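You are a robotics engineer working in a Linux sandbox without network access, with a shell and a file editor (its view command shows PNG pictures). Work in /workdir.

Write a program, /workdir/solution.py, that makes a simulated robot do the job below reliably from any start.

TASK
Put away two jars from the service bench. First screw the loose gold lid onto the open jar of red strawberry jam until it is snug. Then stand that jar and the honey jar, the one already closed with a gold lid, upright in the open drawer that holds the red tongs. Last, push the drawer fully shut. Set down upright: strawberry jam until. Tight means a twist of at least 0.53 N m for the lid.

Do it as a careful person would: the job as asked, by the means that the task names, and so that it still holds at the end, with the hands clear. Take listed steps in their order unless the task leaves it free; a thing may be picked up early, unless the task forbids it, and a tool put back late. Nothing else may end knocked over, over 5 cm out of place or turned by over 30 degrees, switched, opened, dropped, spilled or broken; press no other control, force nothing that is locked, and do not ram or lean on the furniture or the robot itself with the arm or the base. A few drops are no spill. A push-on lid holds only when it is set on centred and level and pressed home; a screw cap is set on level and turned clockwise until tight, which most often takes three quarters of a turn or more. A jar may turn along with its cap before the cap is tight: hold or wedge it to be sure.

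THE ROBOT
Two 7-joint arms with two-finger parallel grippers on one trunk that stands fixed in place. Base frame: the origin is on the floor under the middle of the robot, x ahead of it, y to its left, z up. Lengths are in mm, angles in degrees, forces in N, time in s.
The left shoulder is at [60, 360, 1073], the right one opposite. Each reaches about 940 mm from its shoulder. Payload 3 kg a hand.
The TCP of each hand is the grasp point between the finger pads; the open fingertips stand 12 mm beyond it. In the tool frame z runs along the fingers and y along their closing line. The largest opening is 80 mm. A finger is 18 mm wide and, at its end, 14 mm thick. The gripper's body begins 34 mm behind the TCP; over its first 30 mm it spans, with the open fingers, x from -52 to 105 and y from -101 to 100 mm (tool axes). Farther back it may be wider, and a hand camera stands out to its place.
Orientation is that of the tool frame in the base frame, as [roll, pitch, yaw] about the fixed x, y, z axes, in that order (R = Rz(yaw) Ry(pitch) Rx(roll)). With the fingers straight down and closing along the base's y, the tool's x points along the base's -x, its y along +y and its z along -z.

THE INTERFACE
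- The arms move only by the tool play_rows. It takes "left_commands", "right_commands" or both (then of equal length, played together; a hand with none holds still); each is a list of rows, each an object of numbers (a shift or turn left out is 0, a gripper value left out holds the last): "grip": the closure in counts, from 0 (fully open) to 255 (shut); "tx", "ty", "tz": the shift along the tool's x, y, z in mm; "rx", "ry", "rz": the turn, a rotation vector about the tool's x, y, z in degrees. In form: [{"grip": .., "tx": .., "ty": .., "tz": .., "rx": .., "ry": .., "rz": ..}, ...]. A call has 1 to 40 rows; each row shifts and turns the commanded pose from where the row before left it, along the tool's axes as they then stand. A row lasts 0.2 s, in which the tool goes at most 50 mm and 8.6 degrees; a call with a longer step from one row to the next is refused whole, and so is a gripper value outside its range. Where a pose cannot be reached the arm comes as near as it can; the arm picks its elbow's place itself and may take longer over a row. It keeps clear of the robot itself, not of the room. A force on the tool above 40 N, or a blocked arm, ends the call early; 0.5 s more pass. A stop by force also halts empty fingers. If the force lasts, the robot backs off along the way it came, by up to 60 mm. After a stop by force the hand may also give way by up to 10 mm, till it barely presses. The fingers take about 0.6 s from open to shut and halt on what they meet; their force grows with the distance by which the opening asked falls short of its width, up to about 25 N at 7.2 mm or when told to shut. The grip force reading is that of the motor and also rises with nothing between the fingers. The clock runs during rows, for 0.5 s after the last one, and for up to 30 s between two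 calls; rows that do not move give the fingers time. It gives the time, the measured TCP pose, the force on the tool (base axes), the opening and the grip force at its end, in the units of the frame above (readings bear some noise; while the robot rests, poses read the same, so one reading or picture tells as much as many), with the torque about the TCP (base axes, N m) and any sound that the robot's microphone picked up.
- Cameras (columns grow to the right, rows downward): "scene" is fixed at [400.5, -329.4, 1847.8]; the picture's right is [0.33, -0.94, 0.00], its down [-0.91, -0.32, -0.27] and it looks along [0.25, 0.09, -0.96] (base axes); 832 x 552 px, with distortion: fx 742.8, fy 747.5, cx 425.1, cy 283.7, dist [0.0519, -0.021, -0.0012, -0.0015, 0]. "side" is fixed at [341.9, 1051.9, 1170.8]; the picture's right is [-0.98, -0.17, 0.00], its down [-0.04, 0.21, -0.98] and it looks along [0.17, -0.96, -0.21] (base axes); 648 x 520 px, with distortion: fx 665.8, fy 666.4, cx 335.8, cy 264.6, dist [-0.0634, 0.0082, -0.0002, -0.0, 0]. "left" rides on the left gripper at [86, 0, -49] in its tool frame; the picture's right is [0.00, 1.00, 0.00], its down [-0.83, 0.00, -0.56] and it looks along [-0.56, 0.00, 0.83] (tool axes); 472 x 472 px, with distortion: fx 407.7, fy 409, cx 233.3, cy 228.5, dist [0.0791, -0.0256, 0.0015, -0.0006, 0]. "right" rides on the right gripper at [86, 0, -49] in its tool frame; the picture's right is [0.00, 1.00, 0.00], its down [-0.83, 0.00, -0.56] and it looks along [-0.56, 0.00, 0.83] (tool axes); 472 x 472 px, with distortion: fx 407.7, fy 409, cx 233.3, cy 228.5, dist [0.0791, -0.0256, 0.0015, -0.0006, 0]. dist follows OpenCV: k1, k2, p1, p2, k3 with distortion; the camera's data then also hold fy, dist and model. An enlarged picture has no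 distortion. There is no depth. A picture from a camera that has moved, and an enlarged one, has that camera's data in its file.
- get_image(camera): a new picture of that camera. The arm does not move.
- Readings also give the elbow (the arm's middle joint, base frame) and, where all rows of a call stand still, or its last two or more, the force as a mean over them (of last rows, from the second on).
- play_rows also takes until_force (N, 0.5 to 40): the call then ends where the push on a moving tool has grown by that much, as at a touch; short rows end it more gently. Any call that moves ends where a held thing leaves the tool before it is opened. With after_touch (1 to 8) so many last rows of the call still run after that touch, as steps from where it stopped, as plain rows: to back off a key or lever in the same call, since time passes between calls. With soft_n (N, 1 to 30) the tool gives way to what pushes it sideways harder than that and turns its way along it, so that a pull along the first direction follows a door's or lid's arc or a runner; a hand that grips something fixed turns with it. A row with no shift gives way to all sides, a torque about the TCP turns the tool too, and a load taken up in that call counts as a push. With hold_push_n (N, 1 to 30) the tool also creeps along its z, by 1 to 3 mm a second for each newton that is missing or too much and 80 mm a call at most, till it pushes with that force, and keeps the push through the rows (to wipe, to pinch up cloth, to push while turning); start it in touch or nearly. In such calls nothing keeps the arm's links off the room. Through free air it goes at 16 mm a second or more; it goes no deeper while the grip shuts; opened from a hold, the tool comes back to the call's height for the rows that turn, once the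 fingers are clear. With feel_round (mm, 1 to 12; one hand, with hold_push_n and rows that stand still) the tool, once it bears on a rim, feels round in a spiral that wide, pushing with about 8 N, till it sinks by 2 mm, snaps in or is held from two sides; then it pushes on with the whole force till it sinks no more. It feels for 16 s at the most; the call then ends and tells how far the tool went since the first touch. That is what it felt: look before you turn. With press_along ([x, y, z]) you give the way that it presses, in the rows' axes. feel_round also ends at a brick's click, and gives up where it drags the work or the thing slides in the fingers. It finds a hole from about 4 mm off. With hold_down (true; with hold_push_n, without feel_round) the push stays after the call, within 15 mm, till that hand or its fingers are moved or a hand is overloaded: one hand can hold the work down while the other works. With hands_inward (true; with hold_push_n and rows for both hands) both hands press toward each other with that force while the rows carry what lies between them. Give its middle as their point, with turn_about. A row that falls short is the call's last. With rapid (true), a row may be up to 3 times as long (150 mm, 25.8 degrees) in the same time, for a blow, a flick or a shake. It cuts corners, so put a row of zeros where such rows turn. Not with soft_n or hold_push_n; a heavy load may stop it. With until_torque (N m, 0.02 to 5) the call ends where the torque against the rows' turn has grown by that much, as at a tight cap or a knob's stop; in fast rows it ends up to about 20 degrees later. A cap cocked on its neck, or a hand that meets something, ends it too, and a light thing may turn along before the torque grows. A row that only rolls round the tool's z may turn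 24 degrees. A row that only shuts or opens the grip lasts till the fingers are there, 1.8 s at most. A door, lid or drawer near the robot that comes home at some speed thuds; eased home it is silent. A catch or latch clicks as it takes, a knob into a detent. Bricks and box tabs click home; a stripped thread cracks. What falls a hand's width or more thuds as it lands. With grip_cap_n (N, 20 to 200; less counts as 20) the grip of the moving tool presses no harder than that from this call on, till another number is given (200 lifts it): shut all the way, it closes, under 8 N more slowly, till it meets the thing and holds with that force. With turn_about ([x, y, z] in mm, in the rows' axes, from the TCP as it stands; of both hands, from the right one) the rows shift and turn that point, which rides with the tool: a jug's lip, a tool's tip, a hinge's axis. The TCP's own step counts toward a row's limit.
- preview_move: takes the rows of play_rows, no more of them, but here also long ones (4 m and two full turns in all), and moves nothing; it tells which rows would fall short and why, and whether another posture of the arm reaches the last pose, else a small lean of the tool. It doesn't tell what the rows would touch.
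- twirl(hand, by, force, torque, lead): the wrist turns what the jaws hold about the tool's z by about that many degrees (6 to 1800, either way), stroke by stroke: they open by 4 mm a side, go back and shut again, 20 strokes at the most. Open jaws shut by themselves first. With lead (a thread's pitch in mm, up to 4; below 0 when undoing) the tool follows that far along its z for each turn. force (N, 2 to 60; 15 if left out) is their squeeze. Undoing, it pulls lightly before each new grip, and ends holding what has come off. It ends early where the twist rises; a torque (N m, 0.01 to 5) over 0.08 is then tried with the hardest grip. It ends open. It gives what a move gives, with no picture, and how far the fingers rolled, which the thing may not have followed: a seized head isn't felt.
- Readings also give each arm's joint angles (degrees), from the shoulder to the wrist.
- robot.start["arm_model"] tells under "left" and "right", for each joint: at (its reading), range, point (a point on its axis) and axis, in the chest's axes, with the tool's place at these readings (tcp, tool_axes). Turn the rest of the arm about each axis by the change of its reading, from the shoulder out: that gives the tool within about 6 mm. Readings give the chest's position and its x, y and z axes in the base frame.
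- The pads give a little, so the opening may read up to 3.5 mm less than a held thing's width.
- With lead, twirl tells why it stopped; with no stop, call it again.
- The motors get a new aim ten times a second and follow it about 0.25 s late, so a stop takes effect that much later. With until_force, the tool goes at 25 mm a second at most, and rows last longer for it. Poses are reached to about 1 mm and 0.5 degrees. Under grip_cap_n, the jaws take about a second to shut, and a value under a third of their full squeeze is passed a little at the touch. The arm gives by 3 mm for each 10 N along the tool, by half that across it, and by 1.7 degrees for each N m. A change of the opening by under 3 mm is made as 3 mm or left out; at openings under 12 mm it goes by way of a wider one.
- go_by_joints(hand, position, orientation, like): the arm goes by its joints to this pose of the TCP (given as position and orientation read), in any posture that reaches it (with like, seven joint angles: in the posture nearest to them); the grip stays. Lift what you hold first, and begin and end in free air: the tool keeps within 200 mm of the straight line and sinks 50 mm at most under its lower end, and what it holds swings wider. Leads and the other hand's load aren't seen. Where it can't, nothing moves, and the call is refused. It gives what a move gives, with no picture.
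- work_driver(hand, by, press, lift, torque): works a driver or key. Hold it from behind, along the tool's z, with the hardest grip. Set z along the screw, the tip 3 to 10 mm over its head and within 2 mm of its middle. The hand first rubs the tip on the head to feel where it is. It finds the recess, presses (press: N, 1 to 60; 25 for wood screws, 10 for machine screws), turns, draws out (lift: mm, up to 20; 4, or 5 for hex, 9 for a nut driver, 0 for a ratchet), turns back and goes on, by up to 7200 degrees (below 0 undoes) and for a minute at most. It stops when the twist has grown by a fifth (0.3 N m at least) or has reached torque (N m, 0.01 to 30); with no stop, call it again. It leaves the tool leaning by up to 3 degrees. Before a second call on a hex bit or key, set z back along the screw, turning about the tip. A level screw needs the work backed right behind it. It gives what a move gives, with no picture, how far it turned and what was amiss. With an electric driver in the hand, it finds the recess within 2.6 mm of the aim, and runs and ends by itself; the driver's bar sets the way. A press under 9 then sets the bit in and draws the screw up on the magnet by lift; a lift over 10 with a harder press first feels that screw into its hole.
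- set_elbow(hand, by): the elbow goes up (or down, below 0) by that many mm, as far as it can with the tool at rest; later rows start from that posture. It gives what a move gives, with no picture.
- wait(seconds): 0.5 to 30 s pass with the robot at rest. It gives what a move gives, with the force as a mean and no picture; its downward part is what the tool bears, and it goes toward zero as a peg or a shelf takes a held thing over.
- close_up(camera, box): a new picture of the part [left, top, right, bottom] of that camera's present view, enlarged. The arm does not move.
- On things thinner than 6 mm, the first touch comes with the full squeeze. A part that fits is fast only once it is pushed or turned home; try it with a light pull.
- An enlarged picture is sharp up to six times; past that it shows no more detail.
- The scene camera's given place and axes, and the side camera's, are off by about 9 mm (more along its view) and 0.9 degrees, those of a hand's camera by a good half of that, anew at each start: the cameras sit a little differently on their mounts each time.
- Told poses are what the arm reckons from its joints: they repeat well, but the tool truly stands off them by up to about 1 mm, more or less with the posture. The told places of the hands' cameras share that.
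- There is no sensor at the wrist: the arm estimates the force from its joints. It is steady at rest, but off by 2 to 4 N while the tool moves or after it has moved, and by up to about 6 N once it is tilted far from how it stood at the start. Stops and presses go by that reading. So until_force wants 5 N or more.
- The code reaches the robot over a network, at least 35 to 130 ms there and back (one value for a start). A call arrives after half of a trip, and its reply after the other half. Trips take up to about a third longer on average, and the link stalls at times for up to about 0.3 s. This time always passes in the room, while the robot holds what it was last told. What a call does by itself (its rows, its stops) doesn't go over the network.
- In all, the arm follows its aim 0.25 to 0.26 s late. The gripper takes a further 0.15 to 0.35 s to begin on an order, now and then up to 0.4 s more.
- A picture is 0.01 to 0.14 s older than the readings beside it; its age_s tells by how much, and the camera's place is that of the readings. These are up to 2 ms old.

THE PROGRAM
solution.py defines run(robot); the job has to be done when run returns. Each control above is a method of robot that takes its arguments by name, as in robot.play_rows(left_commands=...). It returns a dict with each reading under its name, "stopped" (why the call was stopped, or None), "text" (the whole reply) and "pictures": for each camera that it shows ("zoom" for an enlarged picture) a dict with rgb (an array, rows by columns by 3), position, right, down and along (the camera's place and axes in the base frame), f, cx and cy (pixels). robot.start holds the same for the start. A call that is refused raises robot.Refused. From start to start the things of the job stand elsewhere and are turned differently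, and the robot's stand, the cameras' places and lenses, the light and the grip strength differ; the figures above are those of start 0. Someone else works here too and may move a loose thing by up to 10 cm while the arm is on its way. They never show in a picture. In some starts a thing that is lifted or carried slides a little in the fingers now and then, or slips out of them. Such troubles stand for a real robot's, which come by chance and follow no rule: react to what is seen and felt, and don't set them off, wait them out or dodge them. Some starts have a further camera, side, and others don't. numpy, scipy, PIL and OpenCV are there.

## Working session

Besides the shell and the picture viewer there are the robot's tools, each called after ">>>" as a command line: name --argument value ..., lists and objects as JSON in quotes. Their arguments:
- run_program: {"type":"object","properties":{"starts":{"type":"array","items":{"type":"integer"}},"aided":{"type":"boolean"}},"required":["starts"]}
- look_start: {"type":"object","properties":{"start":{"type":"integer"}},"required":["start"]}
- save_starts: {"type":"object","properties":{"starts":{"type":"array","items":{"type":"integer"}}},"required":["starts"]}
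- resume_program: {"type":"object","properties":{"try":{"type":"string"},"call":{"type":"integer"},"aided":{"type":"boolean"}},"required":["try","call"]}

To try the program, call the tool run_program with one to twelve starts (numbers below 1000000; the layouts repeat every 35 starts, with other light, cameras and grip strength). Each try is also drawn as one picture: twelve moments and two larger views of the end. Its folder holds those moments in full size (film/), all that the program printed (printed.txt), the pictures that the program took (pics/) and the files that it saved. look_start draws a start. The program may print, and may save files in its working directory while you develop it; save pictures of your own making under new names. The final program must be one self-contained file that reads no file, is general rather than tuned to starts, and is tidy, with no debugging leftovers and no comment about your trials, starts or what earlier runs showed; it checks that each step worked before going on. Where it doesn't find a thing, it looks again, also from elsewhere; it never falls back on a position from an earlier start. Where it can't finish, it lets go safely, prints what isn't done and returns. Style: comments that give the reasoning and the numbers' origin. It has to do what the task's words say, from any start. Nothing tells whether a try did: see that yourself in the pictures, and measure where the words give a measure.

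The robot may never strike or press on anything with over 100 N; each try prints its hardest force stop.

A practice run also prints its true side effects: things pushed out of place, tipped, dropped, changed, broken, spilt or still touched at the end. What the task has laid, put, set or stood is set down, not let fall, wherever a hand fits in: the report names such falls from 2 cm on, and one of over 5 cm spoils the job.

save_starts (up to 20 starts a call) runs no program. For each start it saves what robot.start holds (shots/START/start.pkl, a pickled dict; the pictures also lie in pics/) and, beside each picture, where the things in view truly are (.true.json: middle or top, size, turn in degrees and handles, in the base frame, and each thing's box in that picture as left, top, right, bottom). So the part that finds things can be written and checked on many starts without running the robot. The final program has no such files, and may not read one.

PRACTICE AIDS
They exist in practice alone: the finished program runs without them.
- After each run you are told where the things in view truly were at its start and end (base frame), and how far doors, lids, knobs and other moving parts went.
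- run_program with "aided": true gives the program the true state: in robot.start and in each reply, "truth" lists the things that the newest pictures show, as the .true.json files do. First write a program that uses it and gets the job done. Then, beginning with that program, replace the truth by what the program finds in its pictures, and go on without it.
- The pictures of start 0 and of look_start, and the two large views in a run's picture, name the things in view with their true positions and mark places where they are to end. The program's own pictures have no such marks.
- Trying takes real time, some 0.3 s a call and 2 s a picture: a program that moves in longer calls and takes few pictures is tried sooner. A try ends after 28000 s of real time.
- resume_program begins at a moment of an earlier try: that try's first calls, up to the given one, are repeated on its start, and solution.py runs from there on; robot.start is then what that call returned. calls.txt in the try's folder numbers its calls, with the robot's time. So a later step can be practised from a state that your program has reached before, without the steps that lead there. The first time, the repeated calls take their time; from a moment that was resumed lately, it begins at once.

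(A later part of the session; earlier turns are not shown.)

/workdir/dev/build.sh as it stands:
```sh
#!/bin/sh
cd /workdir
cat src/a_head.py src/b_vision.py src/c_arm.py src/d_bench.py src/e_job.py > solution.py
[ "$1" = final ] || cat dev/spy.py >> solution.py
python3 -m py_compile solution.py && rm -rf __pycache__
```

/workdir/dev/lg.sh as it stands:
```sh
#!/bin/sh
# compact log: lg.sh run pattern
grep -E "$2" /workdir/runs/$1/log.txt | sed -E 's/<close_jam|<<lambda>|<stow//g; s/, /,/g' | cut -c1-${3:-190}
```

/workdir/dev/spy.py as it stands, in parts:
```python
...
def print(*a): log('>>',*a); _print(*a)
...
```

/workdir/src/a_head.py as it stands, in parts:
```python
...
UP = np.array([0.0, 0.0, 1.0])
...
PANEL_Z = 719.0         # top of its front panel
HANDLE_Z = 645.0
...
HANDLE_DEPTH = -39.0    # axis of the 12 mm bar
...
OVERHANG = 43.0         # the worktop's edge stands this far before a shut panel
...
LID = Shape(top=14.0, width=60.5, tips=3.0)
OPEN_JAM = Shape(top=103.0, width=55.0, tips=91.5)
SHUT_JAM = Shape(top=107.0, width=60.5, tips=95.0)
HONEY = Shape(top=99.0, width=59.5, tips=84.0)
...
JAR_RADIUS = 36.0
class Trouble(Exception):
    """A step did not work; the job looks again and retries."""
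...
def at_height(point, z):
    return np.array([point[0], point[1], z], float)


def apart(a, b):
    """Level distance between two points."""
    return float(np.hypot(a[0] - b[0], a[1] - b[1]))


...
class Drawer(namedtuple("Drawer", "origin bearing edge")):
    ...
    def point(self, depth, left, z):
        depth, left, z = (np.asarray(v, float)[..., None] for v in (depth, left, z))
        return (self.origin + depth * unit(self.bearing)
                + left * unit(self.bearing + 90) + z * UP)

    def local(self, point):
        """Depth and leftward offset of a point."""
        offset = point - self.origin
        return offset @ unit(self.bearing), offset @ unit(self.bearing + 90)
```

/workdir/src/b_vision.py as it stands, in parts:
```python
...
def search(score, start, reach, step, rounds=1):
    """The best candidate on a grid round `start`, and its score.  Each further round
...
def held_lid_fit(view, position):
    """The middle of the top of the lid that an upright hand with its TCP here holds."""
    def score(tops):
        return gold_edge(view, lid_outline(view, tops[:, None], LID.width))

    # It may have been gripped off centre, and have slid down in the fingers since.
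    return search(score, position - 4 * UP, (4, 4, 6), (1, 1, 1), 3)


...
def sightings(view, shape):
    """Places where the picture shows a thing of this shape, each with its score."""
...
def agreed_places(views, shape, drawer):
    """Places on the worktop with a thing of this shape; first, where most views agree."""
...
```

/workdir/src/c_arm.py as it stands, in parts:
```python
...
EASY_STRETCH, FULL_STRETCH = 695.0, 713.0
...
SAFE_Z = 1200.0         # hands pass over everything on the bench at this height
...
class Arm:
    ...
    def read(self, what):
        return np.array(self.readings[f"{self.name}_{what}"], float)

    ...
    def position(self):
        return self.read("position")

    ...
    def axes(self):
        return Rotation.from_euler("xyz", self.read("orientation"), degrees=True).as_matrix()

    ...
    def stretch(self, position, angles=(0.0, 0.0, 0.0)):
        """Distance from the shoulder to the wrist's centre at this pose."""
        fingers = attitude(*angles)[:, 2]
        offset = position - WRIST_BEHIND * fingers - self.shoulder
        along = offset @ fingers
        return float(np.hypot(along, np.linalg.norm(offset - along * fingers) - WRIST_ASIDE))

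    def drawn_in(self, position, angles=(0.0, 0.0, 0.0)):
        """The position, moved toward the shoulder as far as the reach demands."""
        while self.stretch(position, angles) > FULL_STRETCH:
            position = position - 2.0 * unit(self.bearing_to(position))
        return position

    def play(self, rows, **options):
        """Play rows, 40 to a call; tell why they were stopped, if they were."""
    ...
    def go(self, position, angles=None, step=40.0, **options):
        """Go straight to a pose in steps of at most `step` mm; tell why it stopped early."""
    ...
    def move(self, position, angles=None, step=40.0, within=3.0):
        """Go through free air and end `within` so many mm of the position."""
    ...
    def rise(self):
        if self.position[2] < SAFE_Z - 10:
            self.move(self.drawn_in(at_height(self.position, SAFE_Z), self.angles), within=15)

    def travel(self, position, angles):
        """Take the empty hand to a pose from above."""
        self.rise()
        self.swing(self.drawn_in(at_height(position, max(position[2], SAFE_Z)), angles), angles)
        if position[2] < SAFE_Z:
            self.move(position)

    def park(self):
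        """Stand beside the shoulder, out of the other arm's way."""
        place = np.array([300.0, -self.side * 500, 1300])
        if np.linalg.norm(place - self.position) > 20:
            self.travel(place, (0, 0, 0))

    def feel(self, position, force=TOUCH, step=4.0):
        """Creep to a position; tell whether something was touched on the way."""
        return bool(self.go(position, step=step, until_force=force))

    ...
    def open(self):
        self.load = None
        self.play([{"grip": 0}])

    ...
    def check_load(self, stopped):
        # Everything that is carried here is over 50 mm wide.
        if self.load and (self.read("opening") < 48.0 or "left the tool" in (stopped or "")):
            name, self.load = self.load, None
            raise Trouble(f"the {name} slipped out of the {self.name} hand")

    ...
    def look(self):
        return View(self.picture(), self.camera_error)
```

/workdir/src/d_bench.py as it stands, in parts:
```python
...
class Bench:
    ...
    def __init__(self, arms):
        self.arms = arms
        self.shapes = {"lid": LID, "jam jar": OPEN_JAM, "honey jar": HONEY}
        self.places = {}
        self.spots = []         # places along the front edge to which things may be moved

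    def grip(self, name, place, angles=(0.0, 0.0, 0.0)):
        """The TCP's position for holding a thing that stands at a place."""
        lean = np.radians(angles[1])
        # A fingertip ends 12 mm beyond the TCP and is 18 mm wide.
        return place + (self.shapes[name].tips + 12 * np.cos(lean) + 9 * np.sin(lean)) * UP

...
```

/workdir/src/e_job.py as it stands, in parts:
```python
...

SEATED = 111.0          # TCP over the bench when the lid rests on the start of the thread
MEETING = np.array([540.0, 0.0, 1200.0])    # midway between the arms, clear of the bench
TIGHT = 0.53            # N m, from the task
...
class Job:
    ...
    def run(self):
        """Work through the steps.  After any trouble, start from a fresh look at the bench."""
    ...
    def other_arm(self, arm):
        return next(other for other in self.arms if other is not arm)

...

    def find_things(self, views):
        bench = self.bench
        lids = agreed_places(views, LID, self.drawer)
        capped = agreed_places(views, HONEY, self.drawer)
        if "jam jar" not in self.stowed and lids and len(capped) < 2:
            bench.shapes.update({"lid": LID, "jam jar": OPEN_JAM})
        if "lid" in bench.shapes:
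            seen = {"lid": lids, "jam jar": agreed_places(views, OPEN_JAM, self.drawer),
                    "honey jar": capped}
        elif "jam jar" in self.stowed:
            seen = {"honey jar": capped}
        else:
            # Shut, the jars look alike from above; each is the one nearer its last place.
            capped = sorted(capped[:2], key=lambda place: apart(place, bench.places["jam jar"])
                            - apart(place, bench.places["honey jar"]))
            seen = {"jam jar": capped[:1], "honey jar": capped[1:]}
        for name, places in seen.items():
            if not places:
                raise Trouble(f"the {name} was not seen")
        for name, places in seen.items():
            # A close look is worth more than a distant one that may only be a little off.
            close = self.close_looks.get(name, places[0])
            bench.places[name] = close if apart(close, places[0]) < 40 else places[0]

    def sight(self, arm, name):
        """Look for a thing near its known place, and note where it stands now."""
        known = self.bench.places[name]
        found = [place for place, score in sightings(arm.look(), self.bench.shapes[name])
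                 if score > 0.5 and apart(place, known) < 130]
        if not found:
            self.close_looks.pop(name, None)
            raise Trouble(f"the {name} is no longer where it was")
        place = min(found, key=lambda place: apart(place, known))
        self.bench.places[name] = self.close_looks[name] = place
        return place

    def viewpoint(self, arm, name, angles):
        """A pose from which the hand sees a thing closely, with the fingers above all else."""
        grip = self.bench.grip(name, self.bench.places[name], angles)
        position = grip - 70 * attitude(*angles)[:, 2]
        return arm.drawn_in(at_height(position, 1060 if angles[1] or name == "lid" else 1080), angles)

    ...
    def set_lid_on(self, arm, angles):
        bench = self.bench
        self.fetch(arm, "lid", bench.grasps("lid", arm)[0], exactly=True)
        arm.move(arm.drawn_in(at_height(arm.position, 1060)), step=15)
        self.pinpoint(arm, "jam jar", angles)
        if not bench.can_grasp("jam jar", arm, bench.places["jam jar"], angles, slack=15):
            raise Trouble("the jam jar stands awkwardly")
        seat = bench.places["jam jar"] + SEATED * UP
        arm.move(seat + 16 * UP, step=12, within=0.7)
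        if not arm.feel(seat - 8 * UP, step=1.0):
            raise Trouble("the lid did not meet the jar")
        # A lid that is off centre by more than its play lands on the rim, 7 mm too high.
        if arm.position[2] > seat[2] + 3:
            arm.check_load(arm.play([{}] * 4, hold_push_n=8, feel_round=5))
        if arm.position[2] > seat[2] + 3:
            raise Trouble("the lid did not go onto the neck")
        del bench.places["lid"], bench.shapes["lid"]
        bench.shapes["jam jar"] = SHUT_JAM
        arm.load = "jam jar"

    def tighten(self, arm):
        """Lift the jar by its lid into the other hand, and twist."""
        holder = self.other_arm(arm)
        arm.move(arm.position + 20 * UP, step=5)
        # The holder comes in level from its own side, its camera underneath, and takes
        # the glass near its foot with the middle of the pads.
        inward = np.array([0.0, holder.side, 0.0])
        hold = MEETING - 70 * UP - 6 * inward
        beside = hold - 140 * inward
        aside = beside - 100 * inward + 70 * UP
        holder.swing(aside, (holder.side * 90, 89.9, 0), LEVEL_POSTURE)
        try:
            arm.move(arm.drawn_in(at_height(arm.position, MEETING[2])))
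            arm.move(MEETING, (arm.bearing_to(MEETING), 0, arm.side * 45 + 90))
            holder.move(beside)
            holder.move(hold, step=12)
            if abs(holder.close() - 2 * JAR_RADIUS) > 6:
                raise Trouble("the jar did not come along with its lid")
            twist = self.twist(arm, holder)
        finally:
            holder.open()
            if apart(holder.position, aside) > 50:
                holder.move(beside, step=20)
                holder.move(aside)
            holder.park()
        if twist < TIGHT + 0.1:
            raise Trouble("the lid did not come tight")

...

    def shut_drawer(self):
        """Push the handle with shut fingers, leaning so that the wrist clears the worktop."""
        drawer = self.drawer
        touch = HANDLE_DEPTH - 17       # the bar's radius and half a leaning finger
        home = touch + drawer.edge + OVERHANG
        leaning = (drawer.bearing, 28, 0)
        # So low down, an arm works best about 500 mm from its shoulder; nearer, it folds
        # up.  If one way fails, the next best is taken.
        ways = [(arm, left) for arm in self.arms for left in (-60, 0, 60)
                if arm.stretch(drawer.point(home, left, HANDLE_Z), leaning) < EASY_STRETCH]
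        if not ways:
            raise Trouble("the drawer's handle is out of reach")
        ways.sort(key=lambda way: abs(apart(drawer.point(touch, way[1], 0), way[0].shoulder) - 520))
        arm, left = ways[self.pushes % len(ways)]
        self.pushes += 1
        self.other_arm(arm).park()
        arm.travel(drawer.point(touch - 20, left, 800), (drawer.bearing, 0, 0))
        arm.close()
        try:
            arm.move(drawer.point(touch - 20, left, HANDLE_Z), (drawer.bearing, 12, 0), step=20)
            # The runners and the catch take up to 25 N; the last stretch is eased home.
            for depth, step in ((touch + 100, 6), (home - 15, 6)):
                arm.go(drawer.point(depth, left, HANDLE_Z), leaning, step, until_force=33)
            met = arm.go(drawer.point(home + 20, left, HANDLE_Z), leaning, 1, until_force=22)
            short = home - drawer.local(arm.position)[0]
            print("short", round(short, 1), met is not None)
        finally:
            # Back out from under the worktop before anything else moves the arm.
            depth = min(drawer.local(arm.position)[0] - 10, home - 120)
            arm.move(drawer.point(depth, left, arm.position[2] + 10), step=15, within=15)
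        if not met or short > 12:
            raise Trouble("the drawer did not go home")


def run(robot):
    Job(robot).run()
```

View /workdir/dev/a.png

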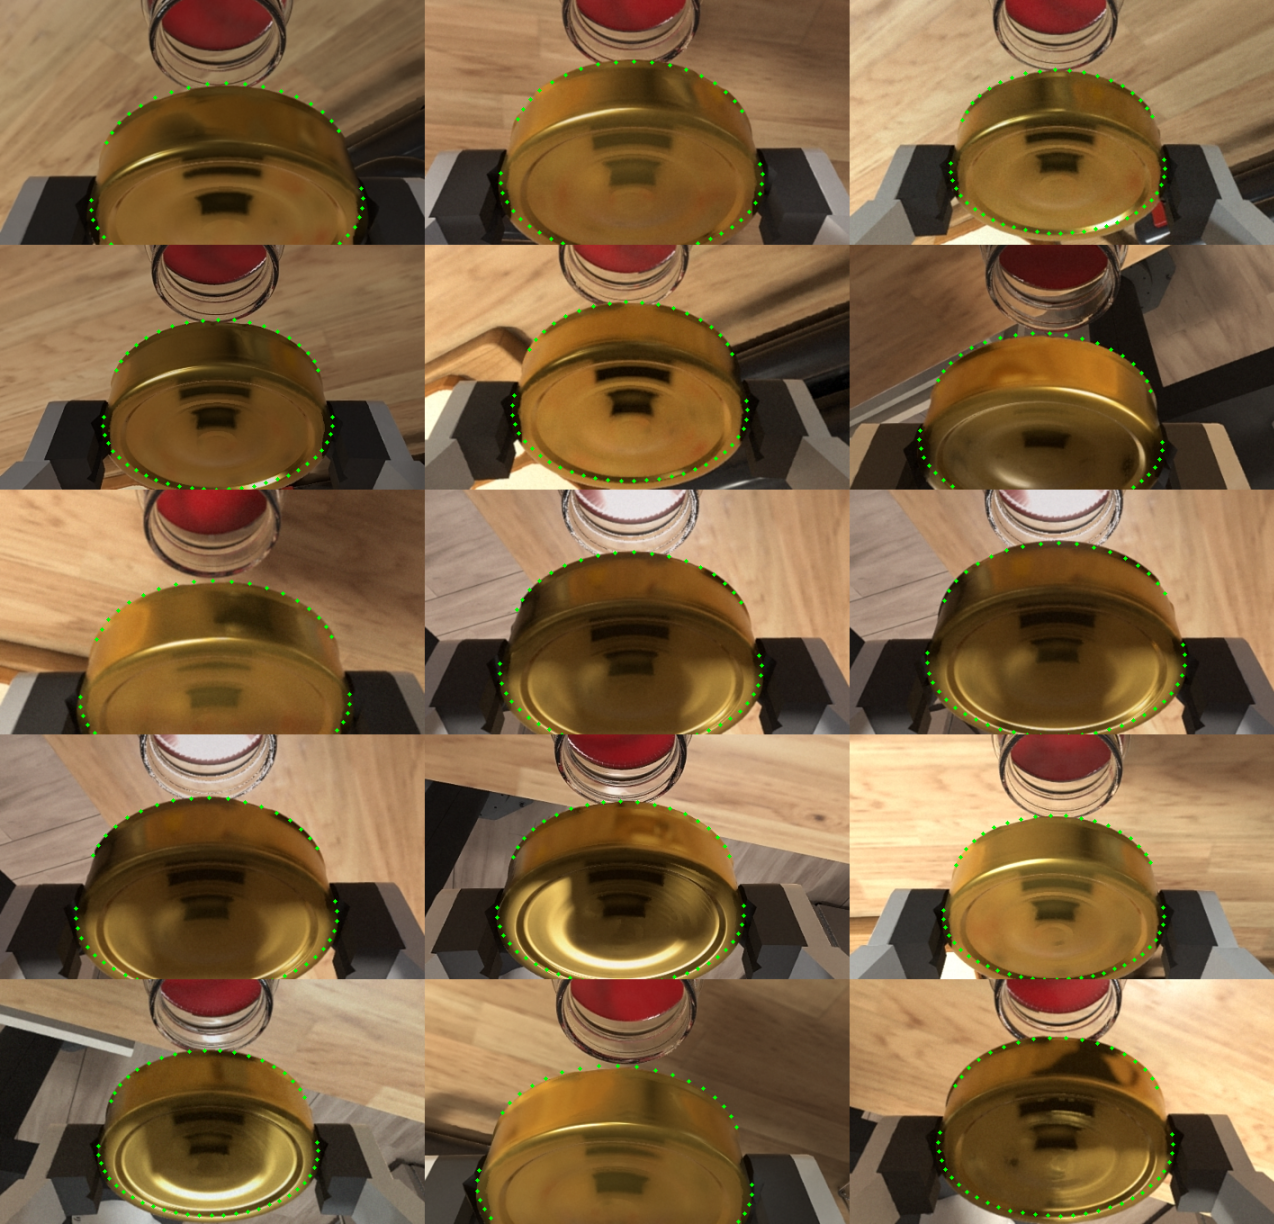

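```bash
cd /workdir && python3 - <<'EOF'
def sub(f,a,b):
    s=open(f).read(); assert s.count(a)==1,(f,a,s.count(a)); open(f,'w').write(s.replace(a,b))
def between(f,a,b,new):
    s=open(f).read(); i=s.index(a); j=s.index(b,i); open(f,'w').write(s[:i]+new+s[j:])
E='src/e_job.py'
sub('src/b_vision.py','return search(score, position - 4 * UP, (4, 4, 6), (1, 1, 1), 3)','return search(score, position - 4 * UP, (4, 4, 6), (1, 1, 1), 3)[0]')
sub(E,'''SEATED = 111.0          # TCP over the bench when the lid rests on the start of the thread
''','''SEATED = 109.0          # height of the lid's top when it rests on the start of the thread
''')
sub('src/d_bench.py','''    def grip(self, name''','''    def note_lid_on(self):
        self.shapes = {"jam jar": SHUT_JAM, "honey jar": HONEY}
        self.places.pop("lid", None)

    def note_lid_off(self):
        self.shapes = {"lid": LID, "jam jar": OPEN_JAM, "honey jar": HONEY}

    def grip(self, name''')
sub('src/d_bench.py','''        self.shapes = {"lid": LID, "jam jar": OPEN_JAM, "honey jar": HONEY}
        self.places = {}
        self.spots = []         # places along the front edge to which things may be moved
''','''        self.places = {}
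        self.spots = []         # places along the front edge to which things may be moved
        self.note_lid_off()
''')
between(E,'    def find_things(','    def viewpoint(','''    def find_things(self, views):
        bench = self.bench
        lids, mouths, capped = (agreed_places(views, shape, self.drawer)
                                for shape in (LID, OPEN_JAM, HONEY))
        # After a mishap the lid may be on or off its jar, whatever was meant.
        if bench.places and not self.stowed:
            if lids and mouths and len(capped) < 2:
                bench.note_lid_off()
            elif len(capped) >= 2 and not lids:
                bench.note_lid_on()
        if self.stowed:
            seen = {"honey jar": capped}
        elif "lid" in bench.shapes:
            seen = {"lid": lids, "jam jar": mouths, "honey jar": capped}
        else:
            # Shut, the jars look alike from above; each is the one nearer its last place.
            capped = sorted(capped[:2], key=lambda place: apart(place, bench.places["jam jar"])
                            - apart(place, bench.places["honey jar"]))
            seen = {"jam jar": capped[:1], "honey jar": capped[1:]}
        for name, places in seen.items():
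            if not places:
                raise Trouble(f"the {name} was not seen")
        for name, places in seen.items():
            # A close look is worth more than a distant one that may only be a little off.
            close = self.close_looks.get(name, places[0])
            bench.places[name] = close if apart(close, places[0]) < 40 else places[0]

    def sight(self, arm, name):
        """Look for a thing near its known place, and note where it stands now."""
        known, start = self.bench.places[name], arm.position
        looks = []
        # A lamp mirrored in a lid or in the jam bleaches it; a step aside gets rid of that.
        for aside in (0, 55, -55):
            if aside:
                arm.move(arm.drawn_in(start + aside * arm.axes[:, 1], arm.angles), within=8)
            found = [(place, score) for place, score in sightings(arm.look(), self.bench.shapes[name])
                     if score > 0.5 and apart(place, known) < 130]
            if found:
                looks.append(min(found, key=lambda look: apart(look[0], known)))
                if looks[-1][1] > 0.7:
                    break
        if aside:
            arm.move(start)
        if not looks:
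            self.close_looks.pop(name, None)
            raise Trouble(f"the {name} is no longer where it was")
        place, _ = max(looks, key=lambda look: look[1])
        self.bench.places[name] = self.close_looks[name] = place
        return place

''')
between(E,'        seat = bench.places["jam jar"] + SEATED','    def tighten(','''        seat = bench.places["jam jar"] + SEATED * UP
        arm.move(seat + 28 * UP, step=12)
        seat += arm.position - held_lid_fit(arm.look(), arm.position)
        arm.move(seat + 14 * UP, step=6, within=0.7)
        if not arm.feel(seat - 8 * UP, step=1.0):
            raise Trouble("the lid did not meet the jar")
        # A lid that is off centre by more than its play lands on the rim, 7 mm too high.
        print("seat", np.round(arm.position - seat, 1))
        if arm.position[2] > seat[2] + 3.5:
            arm.check_load(arm.play([{}] * 4, hold_push_n=8, feel_round=5))
            print("seat", np.round(arm.position - seat, 1))
        if arm.position[2] > seat[2] + 3.5:
            raise Trouble("the lid did not go onto the neck")
        bench.note_lid_on()
        arm.load = "jam jar"

''')
sub(E,'''            if abs(holder.close() - 2 * JAR_RADIUS) > 6:
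                raise''','''            if holder.close() < JAR_RADIUS:
                self.bench.note_lid_off()
                self.bench.places["lid"], arm.load = self.close_looks["lid"], "lid"
                raise''')
between(E,'    def shut_drawer(','def run(robot)','''    def shut_drawer(self):
        """Push the drawer half way by its panel, then home by its handle."""
        drawer = self.drawer
        touch = HANDLE_DEPTH - 17       # the bar's radius and half a leaning finger
        home = touch + drawer.edge + OVERHANG
        # For the last stretch the hand leans, so that the wrist clears the worktop.
        upright, tilted, leaning = ((drawer.bearing, lean, 0) for lean in (0, 12, 28))
        # So low down, an arm works best about 520 mm from its shoulder; much nearer, it
        # folds up.  If one way fails, the next best is taken.
        ways = [(arm, left) for arm in self.arms for left in (-60, 0, 60)
                if arm.stretch(drawer.point(home, left, HANDLE_Z), leaning) < EASY_STRETCH]
        if not ways:
            raise Trouble("the drawer's handle is out of reach")
        ways.sort(key=lambda way: abs(apart(drawer.point(0, way[1], 0), way[0].shoulder) - 520))
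        arm, left = ways[self.pushes % len(ways)]
        self.pushes += 1
        self.other_arm(arm).park()

        def push(depth, z, angles, step, force):
            return arm.go(drawer.point(depth, left, z), angles, step, until_force=force)

        # With the drawer far out, a hand as low as the handle would meet the robot's body.
        # Runners and catch take up to 25 N.
        upper = PANEL_Z - 10
        half_way = drawer.edge - 90     # keeps the upright wrist off the worktop's edge
        arm.travel(drawer.point(-30, left, 800), upright)
        arm.close()
        arm.move(drawer.point(-30, left, upper), step=20)
        try:
            if push(half_way - 9, upper, upright, 6, 33):
                raise Trouble("the drawer sticks")
            before = half_way + touch - 20
            arm.move(drawer.point(before, left, upper), tilted, step=20)
            arm.move(drawer.point(before, left, HANDLE_Z), step=15)
            push(before + 60, HANDLE_Z, leaning, 6, 33)
            push(home - 15, HANDLE_Z, leaning, 6, 33)
            met = push(home + 20, HANDLE_Z, leaning, 1, 25)
            short = home - drawer.local(arm.position)[0]
            print("short", round(short, 1), met is not None)
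        finally:
            # Back out from under the worktop before anything else moves the arm.
            depth = min(drawer.local(arm.position)[0] - 10, home - 120)
            arm.move(drawer.point(depth, left, arm.position[2] + 10), step=15, within=15)
        if not met or short > 12:
            raise Trouble("the drawer did not go home")


''')
sub('src/c_arm.py','''            self.move(self.drawn_in(at_height(self.position, SAFE_Z), self.angles), within=15)''',
'''            self.move(self.drawn_in(at_height(self.position, SAFE_Z), self.angles), within=60)''')
EOF
dev/build.sh; dev/lg.sh 010_start2 'rise<travel<park<clear' 300 | tail -2
```

```text
   280.3 r move<rise<travel<park<clear_hands [253.3,229.0,1001.4] [-180.0,12.0,-179.5] F [-1.1,-0.4,1.6] Tz -0.14 op 80.1 0.1 q [80,14,-6,110,-12,51,81]  right hand out of reach,approached as far as the arm can: row 1 (row 1: the arm would meet the other arm; short by 14.0 mm and 0.0 degrees) 
   281.1 r move<rise<travel<park<clear_hands [253.3,229.0,1001.4] [-180.0,12.0,-179.5] F [-1.3,-0.2,1.4] Tz -0.14 op 80.1 0.2 q [80,14,-6,110,-12,51,81]  right hand out of reach,approached as far as the arm can: row 1 (row 1: the arm would meet the other arm; short by 14.0 mm and 0.0 degrees) 
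```

>>> run_program --starts '[2,7,13,16,1,3,5,6,8,11,12,15]' --aided true

```text
start 2: the program ran to its end; ended at 256 s after 113 calls; force stops 0; side effects: none; picture: runs/011_start2/film.png
truly, at the start (base frame, mm): strawberry jam jar middle [728.0, -232.0, 951.0], turned -11.0 degrees; second left service bench drawer inside top [701.0, 227.0, 610.0], turned -90.0 degrees; honey jar middle [827.0, 4.0, 948.0], turned 11.0 degrees; second left service bench drawer middle [629.0, 227.0, 626.0], slid to 240.0 (shut 0.0, open 655.0); lid middle [630.0, -33.0, 907.0], turned -90.0 degrees; lid middle [827.0, 4.0, 992.0], turned 11.0 degrees; slice of bread middle [897.0, -310.0, 929.0]
truly, at the end (base frame, mm): strawberry jam jar middle [668.0, 171.0, 661.0], turned 42.0 degrees; honey jar middle [667.0, 361.0, 658.0], turned 44.0 degrees; second left service bench drawer middle [869.0, 227.0, 626.0], slid to -0.0 (shut 0.0, open 655.0)
truly, parts that move: second left service bench drawer slides from 0 (shut) to 655 (open) mm: 240 at the start, -0 to 240 on the way, -0 at the end; sandwich press switch turns from -7 (shut) to 7 (open) degrees: -7 at the start, -7 to -7 on the way, -7 at the end; sandwich press lid turns from 0 (shut) to 100 (open) degrees: -0 at the start, -0 to -0 on the way, -0 at the end; top left service bench drawer slides from 0 (shut) to 655 (open) mm: 0 at the start, 0 to 0 on the way, 0 at the end; toaster browning dial turns from 0 (shut) to 250 (open) degrees: 100 at the start, 100 to 100 on the way, 100 at the end; toaster lever slides from 0 (shut) to 76 (open) mm: -0 at the start, -0 to -0 on the way, -0 at the end; left service bench cupboard door turns from 0 (shut) to 94 (open) degrees: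 0 at the start, 0 to 0 on the way, 0 at the end; third left service bench drawer slides from 0 (shut) to 655 (open) mm: 0 at the start, 0 to 0 on the way, 0 at the end
seat [-0.2 -0.4 -0.4]
twist 0.82 6
stowed 1.1 0.69
stowed 0.6 0.66
short 0.2 True

start 7: the program ran to its end; ended at 299 s after 133 calls; force stops 0; side effects: none; picture: runs/011_start7/film.png
truly, at the start (base frame, mm): strawberry jam jar middle [735.0, -204.0, 951.0], turned 174.0 degrees; second left service bench drawer inside top [651.0, 77.0, 610.0], turned -90.0 degrees; honey jar middle [541.0, 31.0, 948.0], turned -152.0 degrees; second left service bench drawer middle [579.0, 77.0, 626.0], slid to 240.0 (shut 0.0, open 655.0); toast rack middle [758.0, 170.0, 960.0], turned -90.0 degrees; lid middle [541.0, 31.0, 992.0], turned -152.0 degrees; lid middle [523.0, -60.0, 907.0], turned -90.0 degrees; toaster cancel button middle [925.0, 200.0, 938.0], slid to -0.0 (shut 0.0, open 2.0); toaster browning dial middle [922.0, 140.0, 938.0], turned to 100.0 degrees (shut 0.0, open 250.0)
truly, at the end (base frame, mm): strawberry jam jar middle [618.0, 20.0, 661.0], turned -134.0 degrees; honey jar middle [619.0, 221.0, 658.0], turned -127.0 degrees; second left service bench drawer middle [819.0, 77.0, 626.0], slid to -0.0 (shut 0.0, open 655.0)
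truly, parts that move: second left service bench drawer slides from 0 (shut) to 655 (open) mm: 240 at the start, -0 to 240 on the way, -0 at the end; toaster cancel button slides from 0 (shut) to 2 (open) mm: -0 at the start, -0 to -0 on the way, -0 at the end; toaster browning dial turns from 0 (shut) to 250 (open) degrees: 100 at the start, 100 to 100 on the way, 100 at the end; top left service bench drawer slides from 0 (shut) to 655 (open) mm: 0 at the start, 0 to 0 on the way, 0 at the end; toaster lever slides from 0 (shut) to 76 (open) mm: -0 at the start, -0 to -0 on the way, -0 at the end; sandwich press switch turns from -7 (shut) to 7 (open) degrees: -7 at the start, -7 to -7 on the way, -7 at the end; sandwich press lid turns from 0 (shut) to 100 (open) degrees: -0 at the start, -0 to -0 on the way, -0 at the end; third left service bench drawer slides from 0 (shut) to 655 (open) mm: 0 at the start, 0 to 0 on the way, 0 at the end
Trying again: the lid stands awkwardly.
seat [0.8 0.1 6.2]
seat [-4.4 -1.8 -0.4]
twist 0.86 6
stowed 2.9 0.69
stowed 0.6 0.71
short 5.8 True

start 13: the program ran to its end; ended at 252 s after 119 calls; force stops 0; side effects: none; picture: runs/011_start13/film.png
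truly, at the start (base frame, mm): strawberry jam jar middle [818.0, 102.0, 951.0], turned 40.0 degrees; honey jar middle [746.0, 285.0, 948.0], turned 21.0 degrees; second left service bench drawer middle [629.0, 127.0, 626.0], slid to 240.0 (shut 0.0, open 655.0); lid middle [746.0, 285.0, 992.0], turned 21.0 degrees; lid middle [630.0, 94.0, 907.0], turned -90.0 degrees; toast rack middle [865.0, 324.0, 960.0], turned -90.0 degrees
truly, at the end (base frame, mm): strawberry jam jar middle [671.0, 262.0, 661.0], turned -135.0 degrees; honey jar middle [670.0, 141.0, 658.0], turned 25.0 degrees; second left service bench drawer middle [869.0, 127.0, 626.0], slid to -0.0 (shut 0.0, open 655.0)
truly, parts that move: second left service bench drawer slides from 0 (shut) to 655 (open) mm: 240 at the start, -0 to 240 on the way, -0 at the end; toaster browning dial turns from 0 (shut) to 250 (open) degrees: 100 at the start, 100 to 100 on the way, 100 at the end; toaster cancel button slides from 0 (shut) to 2 (open) mm: -0 at the start, -0 to -0 on the way, -0 at the end; toaster lever slides from 0 (shut) to 76 (open) mm: -0 at the start, -0 to -0 on the way, -0 at the end; sandwich press lid turns from 0 (shut) to 100 (open) degrees: -0 at the start, -0 to -0 on the way, -0 at the end; top left service bench drawer slides from 0 (shut) to 655 (open) mm: 0 at the start, 0 to 0 on the way, 0 at the end; sandwich press switch turns from -7 (shut) to 7 (open) degrees: -7 at the start, -7 to -7 on the way, -7 at the end; left service bench cupboard door turns from 0 (shut) to 94 (open) degrees: 0 at the start, 0 to 0 on the way, 0 at the end
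seat [-0.7 -0.1  0.6]
twist 0.8 8
stowed 1.3 0.69
stowed 2.1 0.68
short -0.1 True

start 16: the program ran to its end; ended at 232 s after 104 calls; force stops 0; side effects: none; picture: runs/011_start16/film.png
truly, at the start (base frame, mm): strawberry jam jar middle [709.0, -167.0, 951.0], turned 139.0 degrees; second left service bench drawer inside top [751.0, -23.0, 610.0], turned -90.0 degrees; honey jar middle [628.0, 123.0, 948.0], turned 103.0 degrees; second left service bench drawer middle [679.0, -23.0, 626.0], slid to 240.0 (shut 0.0, open 655.0); lid middle [628.0, 123.0, 992.0], turned 103.0 degrees; lid middle [680.0, -264.0, 907.0], turned -90.0 degrees; toast rack middle [915.0, -34.0, 960.0], turned -90.0 degrees
truly, at the end (base frame, mm): strawberry jam jar middle [712.0, -83.0, 661.0], turned -176.0 degrees; honey jar middle [714.0, 118.0, 658.0], turned 126.0 degrees; second left service bench drawer middle [919.0, -23.0, 626.0], slid to -0.0 (shut 0.0, open 655.0)
truly, parts that move: second left service bench drawer slides from 0 (shut) to 655 (open) mm: 240 at the start, -0 to 240 on the way, -0 at the end; sandwich press switch turns from -7 (shut) to 7 (open) degrees: -7 at the start, -7 to -7 on the way, -7 at the end; sandwich press lid turns from 0 (shut) to 100 (open) degrees: -0 at the start, -0 to -0 on the way, -0 at the end; top left service bench drawer slides from 0 (shut) to 655 (open) mm: 0 at the start, 0 to 0 on the way, 0 at the end; toaster browning dial turns from 0 (shut) to 250 (open) degrees: 100 at the start, 100 to 100 on the way, 100 at the end; toaster cancel button slides from 0 (shut) to 2 (open) mm: -0 at the start, -0 to -0 on the way, -0 at the end; third left service bench drawer slides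 from 0 (shut) to 655 (open) mm: 0 at the start, 0 to 0 on the way, 0 at the end
seat [-0.1  0.2  9. ]
seat [ 0.7 -2.   1.9]
twist 0.82 4
stowed 4.5 0.73
stowed 0.6 0.7
short -0.6 True

start 1: the program ran to its end; ended at 226 s after 104 calls; force stops 0; side effects: none; picture: runs/011_start1/film.png
truly, at the start (base frame, mm): strawberry jam jar middle [690.0, -199.0, 951.0], turned -80.0 degrees; honey jar middle [712.0, 185.0, 948.0], turned -131.0 degrees; second left service bench drawer middle [679.0, 77.0, 626.0], slid to 240.0 (shut 0.0, open 655.0); lid middle [712.0, 185.0, 992.0], turned -131.0 degrees; lid middle [615.0, -60.0, 907.0], turned -90.0 degrees; toast rack middle [850.0, 170.0, 960.0], turned -90.0 degrees
truly, at the end (base frame, mm): strawberry jam jar middle [716.0, 13.0, 661.0], turned -8.0 degrees; honey jar middle [720.0, 212.0, 658.0], turned -115.0 degrees; second left service bench drawer middle [919.0, 77.0, 626.0], slid to -0.0 (shut 0.0, open 655.0)
truly, parts that move: second left service bench drawer slides from 0 (shut) to 655 (open) mm: 240 at the start, -0 to 240 on the way, -0 at the end; top left service bench drawer slides from 0 (shut) to 655 (open) mm: 0 at the start, 0 to 0 on the way, 0 at the end; sandwich press switch turns from -7 (shut) to 7 (open) degrees: -7 at the start, -7 to -7 on the way, -7 at the end; sandwich press lid turns from 0 (shut) to 100 (open) degrees: -0 at the start, -0 to -0 on the way, -0 at the end; toaster browning dial turns from 0 (shut) to 250 (open) degrees: 100 at the start, 100 to 100 on the way, 100 at the end; toaster cancel button slides from 0 (shut) to 2 (open) mm: -0 at the start, -0 to -0 on the way, -0 at the end; toaster lever slides from 0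 (shut) to 76 (open) mm: -0 at the start, -0 to -0 on the way, -0 at the end; third left service bench drawer slides from 0 (shut) to 655 (open) mm: 0 at the start, 0 to 0 on the way, 0 at the end
seat [0.3 1.1 3. ]
twist 0.96 10
stowed 4.8 0.68
stowed 0.6 0.7
short -4.1 True

start 3: the program ran to its end; ended at 261 s after 116 calls; force stops 0; side effects: none; picture: runs/011_start3/film.png
truly, at the start (base frame, mm): strawberry jam jar middle [813.0, -149.0, 951.0], turned -128.0 degrees; second left service bench drawer inside top [751.0, 77.0, 610.0], turned -90.0 degrees; honey jar middle [641.0, 77.0, 948.0], turned -76.0 degrees; second left service bench drawer middle [679.0, 77.0, 626.0], slid to 240.0 (shut 0.0, open 655.0); lid middle [641.0, 77.0, 992.0], turned -76.0 degrees; lid middle [680.0, -10.0, 907.0], turned -90.0 degrees; sandwich press switch middle [999.0, -280.0, 928.0], turned to -7.0 degrees (shut -7.0, open 7.0); toast rack middle [915.0, 220.0, 960.0], turned -90.0 degrees; slice of bread middle [947.0, -460.0, 929.0]
truly, at the end (base frame, mm): strawberry jam jar middle [712.0, 16.0, 661.0], turned -73.0 degrees; honey jar middle [715.0, 216.0, 658.0], turned -50.0 degrees; second left service bench drawer middle [919.0, 77.0, 626.0], slid to -0.0 (shut 0.0, open 655.0)
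truly, parts that move: second left service bench drawer slides from 0 (shut) to 655 (open) mm: 240 at the start, -0 to 240 on the way, -0 at the end; sandwich press switch turns from -7 (shut) to 7 (open) degrees: -7 at the start, -7 to -7 on the way, -7 at the end; sandwich press lid turns from 0 (shut) to 100 (open) degrees: -0 at the start, -0 to -0 on the way, -0 at the end; top left service bench drawer slides from 0 (shut) to 655 (open) mm: 0 at the start, 0 to 0 on the way, 0 at the end; toaster browning dial turns from 0 (shut) to 250 (open) degrees: 100 at the start, 100 to 100 on the way, 100 at the end; toaster cancel button slides from 0 (shut) to 2 (open) mm: -0 at the start, -0 to -0 on the way, -0 at the end; toaster lever slides from 0 (shut) to 76 (open) mm: -0 at the start, -0 to -0 on the way, -0 at the end; left service bench cupboard door turns from 0 (shut) to 94 (open) degrees: 0 at the start, 0 to 0 on the way, 0 at the end
seat [-0.1 -0.   7.7]
seat [-4.9 -1.   0.2]
twist 0.95 4
stowed 1.3 0.73
stowed 0.5 0.72
short -1.0 True

start 5: the program ran to its end; ended at 252 s after 115 calls; force stops 0; side effects: none; picture: runs/011_start5/film.png
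truly, at the start (base frame, mm): strawberry jam jar middle [863.0, -101.0, 951.0], turned -35.0 degrees; honey jar middle [685.0, 205.0, 948.0], turned 67.0 degrees; second left service bench drawer middle [679.0, 77.0, 626.0], slid to 240.0 (shut 0.0, open 655.0); lid middle [685.0, 205.0, 992.0], turned 67.0 degrees; lid middle [640.0, -60.0, 907.0], turned -90.0 degrees; toast rack middle [875.0, 170.0, 960.0], turned -90.0 degrees
truly, at the end (base frame, mm): strawberry jam jar middle [714.0, 15.0, 661.0], turned 16.0 degrees; honey jar middle [717.0, 215.0, 658.0], turned 81.0 degrees; second left service bench drawer middle [919.0, 77.0, 626.0], slid to -0.0 (shut 0.0, open 655.0)
truly, parts that move: second left service bench drawer slides from 0 (shut) to 655 (open) mm: 240 at the start, -0 to 240 on the way, -0 at the end; sandwich press lid turns from 0 (shut) to 100 (open) degrees: -0 at the start, -0 to -0 on the way, -0 at the end; sandwich press switch turns from -7 (shut) to 7 (open) degrees: -7 at the start, -7 to -7 on the way, -7 at the end; toaster browning dial turns from 0 (shut) to 250 (open) degrees: 100 at the start, 100 to 100 on the way, 100 at the end; top left service bench drawer slides from 0 (shut) to 655 (open) mm: 0 at the start, 0 to 0 on the way, 0 at the end; toaster cancel button slides from 0 (shut) to 2 (open) mm: -0 at the start, -0 to -0 on the way, -0 at the end; toaster lever slides from 0 (shut) to 76 (open) mm: -0 at the start, -0 to -0 on the way, -0 at the end; left service bench cupboard door turns from 0 (shut) to 94 (open) degrees: 0 at the start, 0 to 0 on the way, 0 at the end
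seat [-0.2  0.5  0.5]
twist 0.96 8
stowed 2.7 0.66
stowed 1.3 0.74
short -1.4 True

start 6: the program ran to its end; ended at 250 s after 111 calls; force stops 0; side effects: none; picture: runs/011_start6/film.png
truly, at the start (base frame, mm): strawberry jam jar middle [941.0, -164.0, 951.0], turned 134.0 degrees; honey jar middle [694.0, 121.0, 948.0], turned 161.0 degrees; second left service bench drawer middle [729.0, -73.0, 626.0], slid to 240.0 (shut 0.0, open 655.0); lid middle [694.0, 121.0, 992.0], turned 161.0 degrees; lid middle [730.0, -123.0, 907.0], turned -90.0 degrees
truly, at the end (base frame, mm): strawberry jam jar middle [770.0, -131.0, 661.0], turned -167.0 degrees; honey jar middle [767.0, 68.0, 658.0], turned -179.0 degrees; second left service bench drawer middle [969.0, -73.0, 626.0], slid to -0.0 (shut 0.0, open 655.0)
truly, parts that move: second left service bench drawer slides from 0 (shut) to 655 (open) mm: 240 at the start, -0 to 240 on the way, -0 at the end; toaster browning dial turns from 0 (shut) to 250 (open) degrees: 100 at the start, 100 to 100 on the way, 100 at the end; sandwich press lid turns from 0 (shut) to 100 (open) degrees: -0 at the start, -0 to -0 on the way, -0 at the end; toaster cancel button slides from 0 (shut) to 2 (open) mm: -0 at the start, -0 to -0 on the way, -0 at the end; toaster lever slides from 0 (shut) to 76 (open) mm: -0 at the start, -0 to -0 on the way, -0 at the end; top left service bench drawer slides from 0 (shut) to 655 (open) mm: 0 at the start, 0 to 0 on the way, 0 at the end; third left service bench drawer slides from 0 (shut) to 655 (open) mm: 0 at the start, 0 to 0 on the way, 0 at the end
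seat [ 0.1  1.  -0.9]
twist 0.9 6
stowed 3.2 0.69
stowed 1.8 0.68
short -4.2 True

start 8: the program ran to its end; ended at 232 s after 104 calls; force stops 0; side effects: none; picture: runs/011_start8/film.png
truly, at the start (base frame, mm): strawberry jam jar middle [751.0, -354.0, 951.0], turned -169.0 degrees; second left service bench drawer inside top [751.0, 77.0, 610.0], turned -90.0 degrees; honey jar middle [668.0, 297.0, 948.0], turned 153.0 degrees; second left service bench drawer middle [679.0, 77.0, 626.0], slid to 240.0 (shut 0.0, open 655.0); lid middle [668.0, 297.0, 992.0], turned 153.0 degrees; lid middle [735.0, -60.0, 907.0], turned -90.0 degrees; toast rack middle [970.0, 170.0, 960.0], turned -90.0 degrees
truly, at the end (base frame, mm): strawberry jam jar middle [718.0, 19.0, 661.0], turned -90.0 degrees; honey jar middle [718.0, 220.0, 658.0], turned 159.0 degrees; second left service bench drawer middle [919.0, 77.0, 626.0], slid to -0.0 (shut 0.0, open 655.0)
truly, parts that move: second left service bench drawer slides from 0 (shut) to 655 (open) mm: 240 at the start, -0 to 240 on the way, -0 at the end; sandwich press switch turns from -7 (shut) to 7 (open) degrees: -7 at the start, -7 to -7 on the way, -7 at the end; toaster browning dial turns from 0 (shut) to 250 (open) degrees: 100 at the start, 100 to 100 on the way, 100 at the end; top left service bench drawer slides from 0 (shut) to 655 (open) mm: 0 at the start, 0 to 0 on the way, 0 at the end; sandwich press lid turns from 0 (shut) to 100 (open) degrees: -0 at the start, -0 to -0 on the way, -0 at the end; toaster cancel button slides from 0 (shut) to 2 (open) mm: -0 at the start, -0 to -0 on the way, -0 at the end; left service bench cupboard door turns from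 0 (shut) to 94 (open) degrees: 0 at the start, 0 to 0 on the way, 0 at the end; third left service bench drawer slides from 0 (shut) to 655 (open) mm: 0 at the start, 0 to 0 on the way, 0 at the end
seat [-0.4  0.7 -0.9]
twist 0.88 12
stowed 2.5 0.72
stowed 0.8 0.63
short -2.7 True

start 11: the program ran to its end; ended at 259 s after 113 calls; force stops 0; side effects: none; picture: runs/011_start11/film.png
truly, at the start (base frame, mm): strawberry jam jar middle [779.0, -289.0, 951.0], turned -30.0 degrees; second left service bench drawer inside top [751.0, 77.0, 610.0], turned -90.0 degrees; honey jar middle [852.0, 137.0, 948.0], turned 41.0 degrees; second left service bench drawer middle [679.0, 77.0, 626.0], slid to 240.0 (shut 0.0, open 655.0); lid middle [852.0, 137.0, 992.0], turned 41.0 degrees; lid middle [680.0, 44.0, 907.0], turned -90.0 degrees; toast rack middle [915.0, 274.0, 960.0], turned -90.0 degrees
truly, at the end (base frame, mm): strawberry jam jar middle [711.0, 16.0, 661.0], turned 32.0 degrees; honey jar middle [715.0, 227.0, 658.0], turned 55.0 degrees; second left service bench drawer middle [919.0, 77.0, 626.0], slid to -0.0 (shut 0.0, open 655.0)
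truly, parts that move: second left service bench drawer slides from 0 (shut) to 655 (open) mm: 240 at the start, -0 to 240 on the way, -0 at the end; toaster browning dial turns from 0 (shut) to 250 (open) degrees: 100 at the start, 100 to 100 on the way, 100 at the end; top left service bench drawer slides from 0 (shut) to 655 (open) mm: 0 at the start, 0 to 0 on the way, 0 at the end; toaster cancel button slides from 0 (shut) to 2 (open) mm: -0 at the start, -0 to -0 on the way, -0 at the end; sandwich press switch turns from -7 (shut) to 7 (open) degrees: -7 at the start, -7 to -7 on the way, -7 at the end; sandwich press lid turns from 0 (shut) to 100 (open) degrees: -0 at the start, -0 to -0 on the way, -0 at the end; toaster lever slides from 0 (shut) to 76 (open) mm: -0 at the start, -0 to -0 on the way, -0 at the end; third left service bench drawer slides from 0 (shut) to 655 (open) mm: 0 at the start, 0 to 0 on the way, 0 at the end
seat [ 0.2  0.4 -0.8]
twist 0.85 6
stowed 2.5 0.64
stowed 10.7 0.7
short -3.2 True

start 12: the program ran to its end; ended at 252 s after 115 calls; force stops 0; side effects: none; picture: runs/011_start12/film.png
truly, at the start (base frame, mm): strawberry jam jar middle [821.0, -488.0, 951.0], turned -164.0 degrees; honey jar middle [637.0, 145.0, 948.0], turned 42.0 degrees; second left service bench drawer middle [679.0, 77.0, 626.0], slid to 240.0 (shut 0.0, open 655.0); lid middle [637.0, 145.0, 992.0], turned 42.0 degrees; lid middle [680.0, -227.0, 907.0], turned -90.0 degrees; toast rack middle [915.0, 3.0, 960.0], turned -90.0 degrees
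truly, at the end (base frame, mm): strawberry jam jar middle [715.0, 19.0, 661.0], turned -86.0 degrees; honey jar middle [714.0, 217.0, 658.0], turned 62.0 degrees; second left service bench drawer middle [919.0, 77.0, 626.0], slid to -0.0 (shut 0.0, open 655.0)
truly, parts that move: second left service bench drawer slides from 0 (shut) to 655 (open) mm: 240 at the start, -0 to 240 on the way, -0 at the end; sandwich press switch turns from -7 (shut) to 7 (open) degrees: -7 at the start, -7 to -7 on the way, -7 at the end; sandwich press lid turns from 0 (shut) to 100 (open) degrees: -0 at the start, -0 to -0 on the way, -0 at the end; top left service bench drawer slides from 0 (shut) to 655 (open) mm: 0 at the start, 0 to 0 on the way, 0 at the end; left service bench cupboard door turns from 0 (shut) to 94 (open) degrees: 0 at the start, 0 to 0 on the way, 0 at the end; toaster browning dial turns from 0 (shut) to 250 (open) degrees: 100 at the start, 100 to 100 on the way, 100 at the end; toaster cancel button slides from 0 (shut) to 2 (open) mm: -0 at the start, -0 to -0 on the way, -0 at the end; third left service bench drawer slides from 0 (shut) to 655 (open) mm: 0 at the start, 0 to 0 on the way, 0 at the end
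seat [0.5 0.5 0.8]
twist 0.94 6
stowed 3.3 0.71
stowed 0.6 0.69
short -1.1 True

start 15: the program ran to its end; ended at 266 s after 111 calls; force stops 0; side effects: none; picture: runs/011_start15/film.png
truly, at the start (base frame, mm): strawberry jam jar middle [866.0, -228.0, 951.0], turned 46.0 degrees; second left service bench drawer inside top [751.0, 77.0, 610.0], turned -90.0 degrees; honey jar middle [687.0, 131.0, 948.0], turned 173.0 degrees; second left service bench drawer middle [679.0, 77.0, 626.0], slid to 240.0 (shut 0.0, open 655.0); lid middle [687.0, 131.0, 992.0], turned 173.0 degrees; lid middle [680.0, -234.0, 907.0], turned -90.0 degrees
truly, at the end (base frame, mm): strawberry jam jar middle [722.0, 17.0, 661.0], turned 100.0 degrees; honey jar middle [721.0, 216.0, 658.0], turned -168.0 degrees; second left service bench drawer middle [919.0, 77.0, 626.0], slid to -0.0 (shut 0.0, open 655.0)
truly, parts that move: second left service bench drawer slides from 0 (shut) to 655 (open) mm: 240 at the start, -0 to 240 on the way, -0 at the end; sandwich press switch turns from -7 (shut) to 7 (open) degrees: -7 at the start, -7 to -7 on the way, -7 at the end; sandwich press lid turns from 0 (shut) to 100 (open) degrees: -0 at the start, -0 to -0 on the way, -0 at the end; toaster browning dial turns from 0 (shut) to 250 (open) degrees: 100 at the start, 100 to 100 on the way, 100 at the end; top left service bench drawer slides from 0 (shut) to 655 (open) mm: 0 at the start, 0 to 0 on the way, 0 at the end; left service bench cupboard door turns from 0 (shut) to 94 (open) degrees: 0 at the start, 0 to 0 on the way, 0 at the end; toaster lever slides from 0 (shut) to 76 (open) mm: -0 at the start, -0 to -0 on the way, -0 at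 the end; toaster cancel button slides from 0 (shut) to 2 (open) mm: -0 at the start, -0 to -0 on the way, -0 at the end
seat [0.  0.5 7.4]
seat [ 2.2 -3.3 -0.1]
twist 0.88 4
stowed 1.2 0.7
stowed 0.9 0.67
short -0.6 True
```

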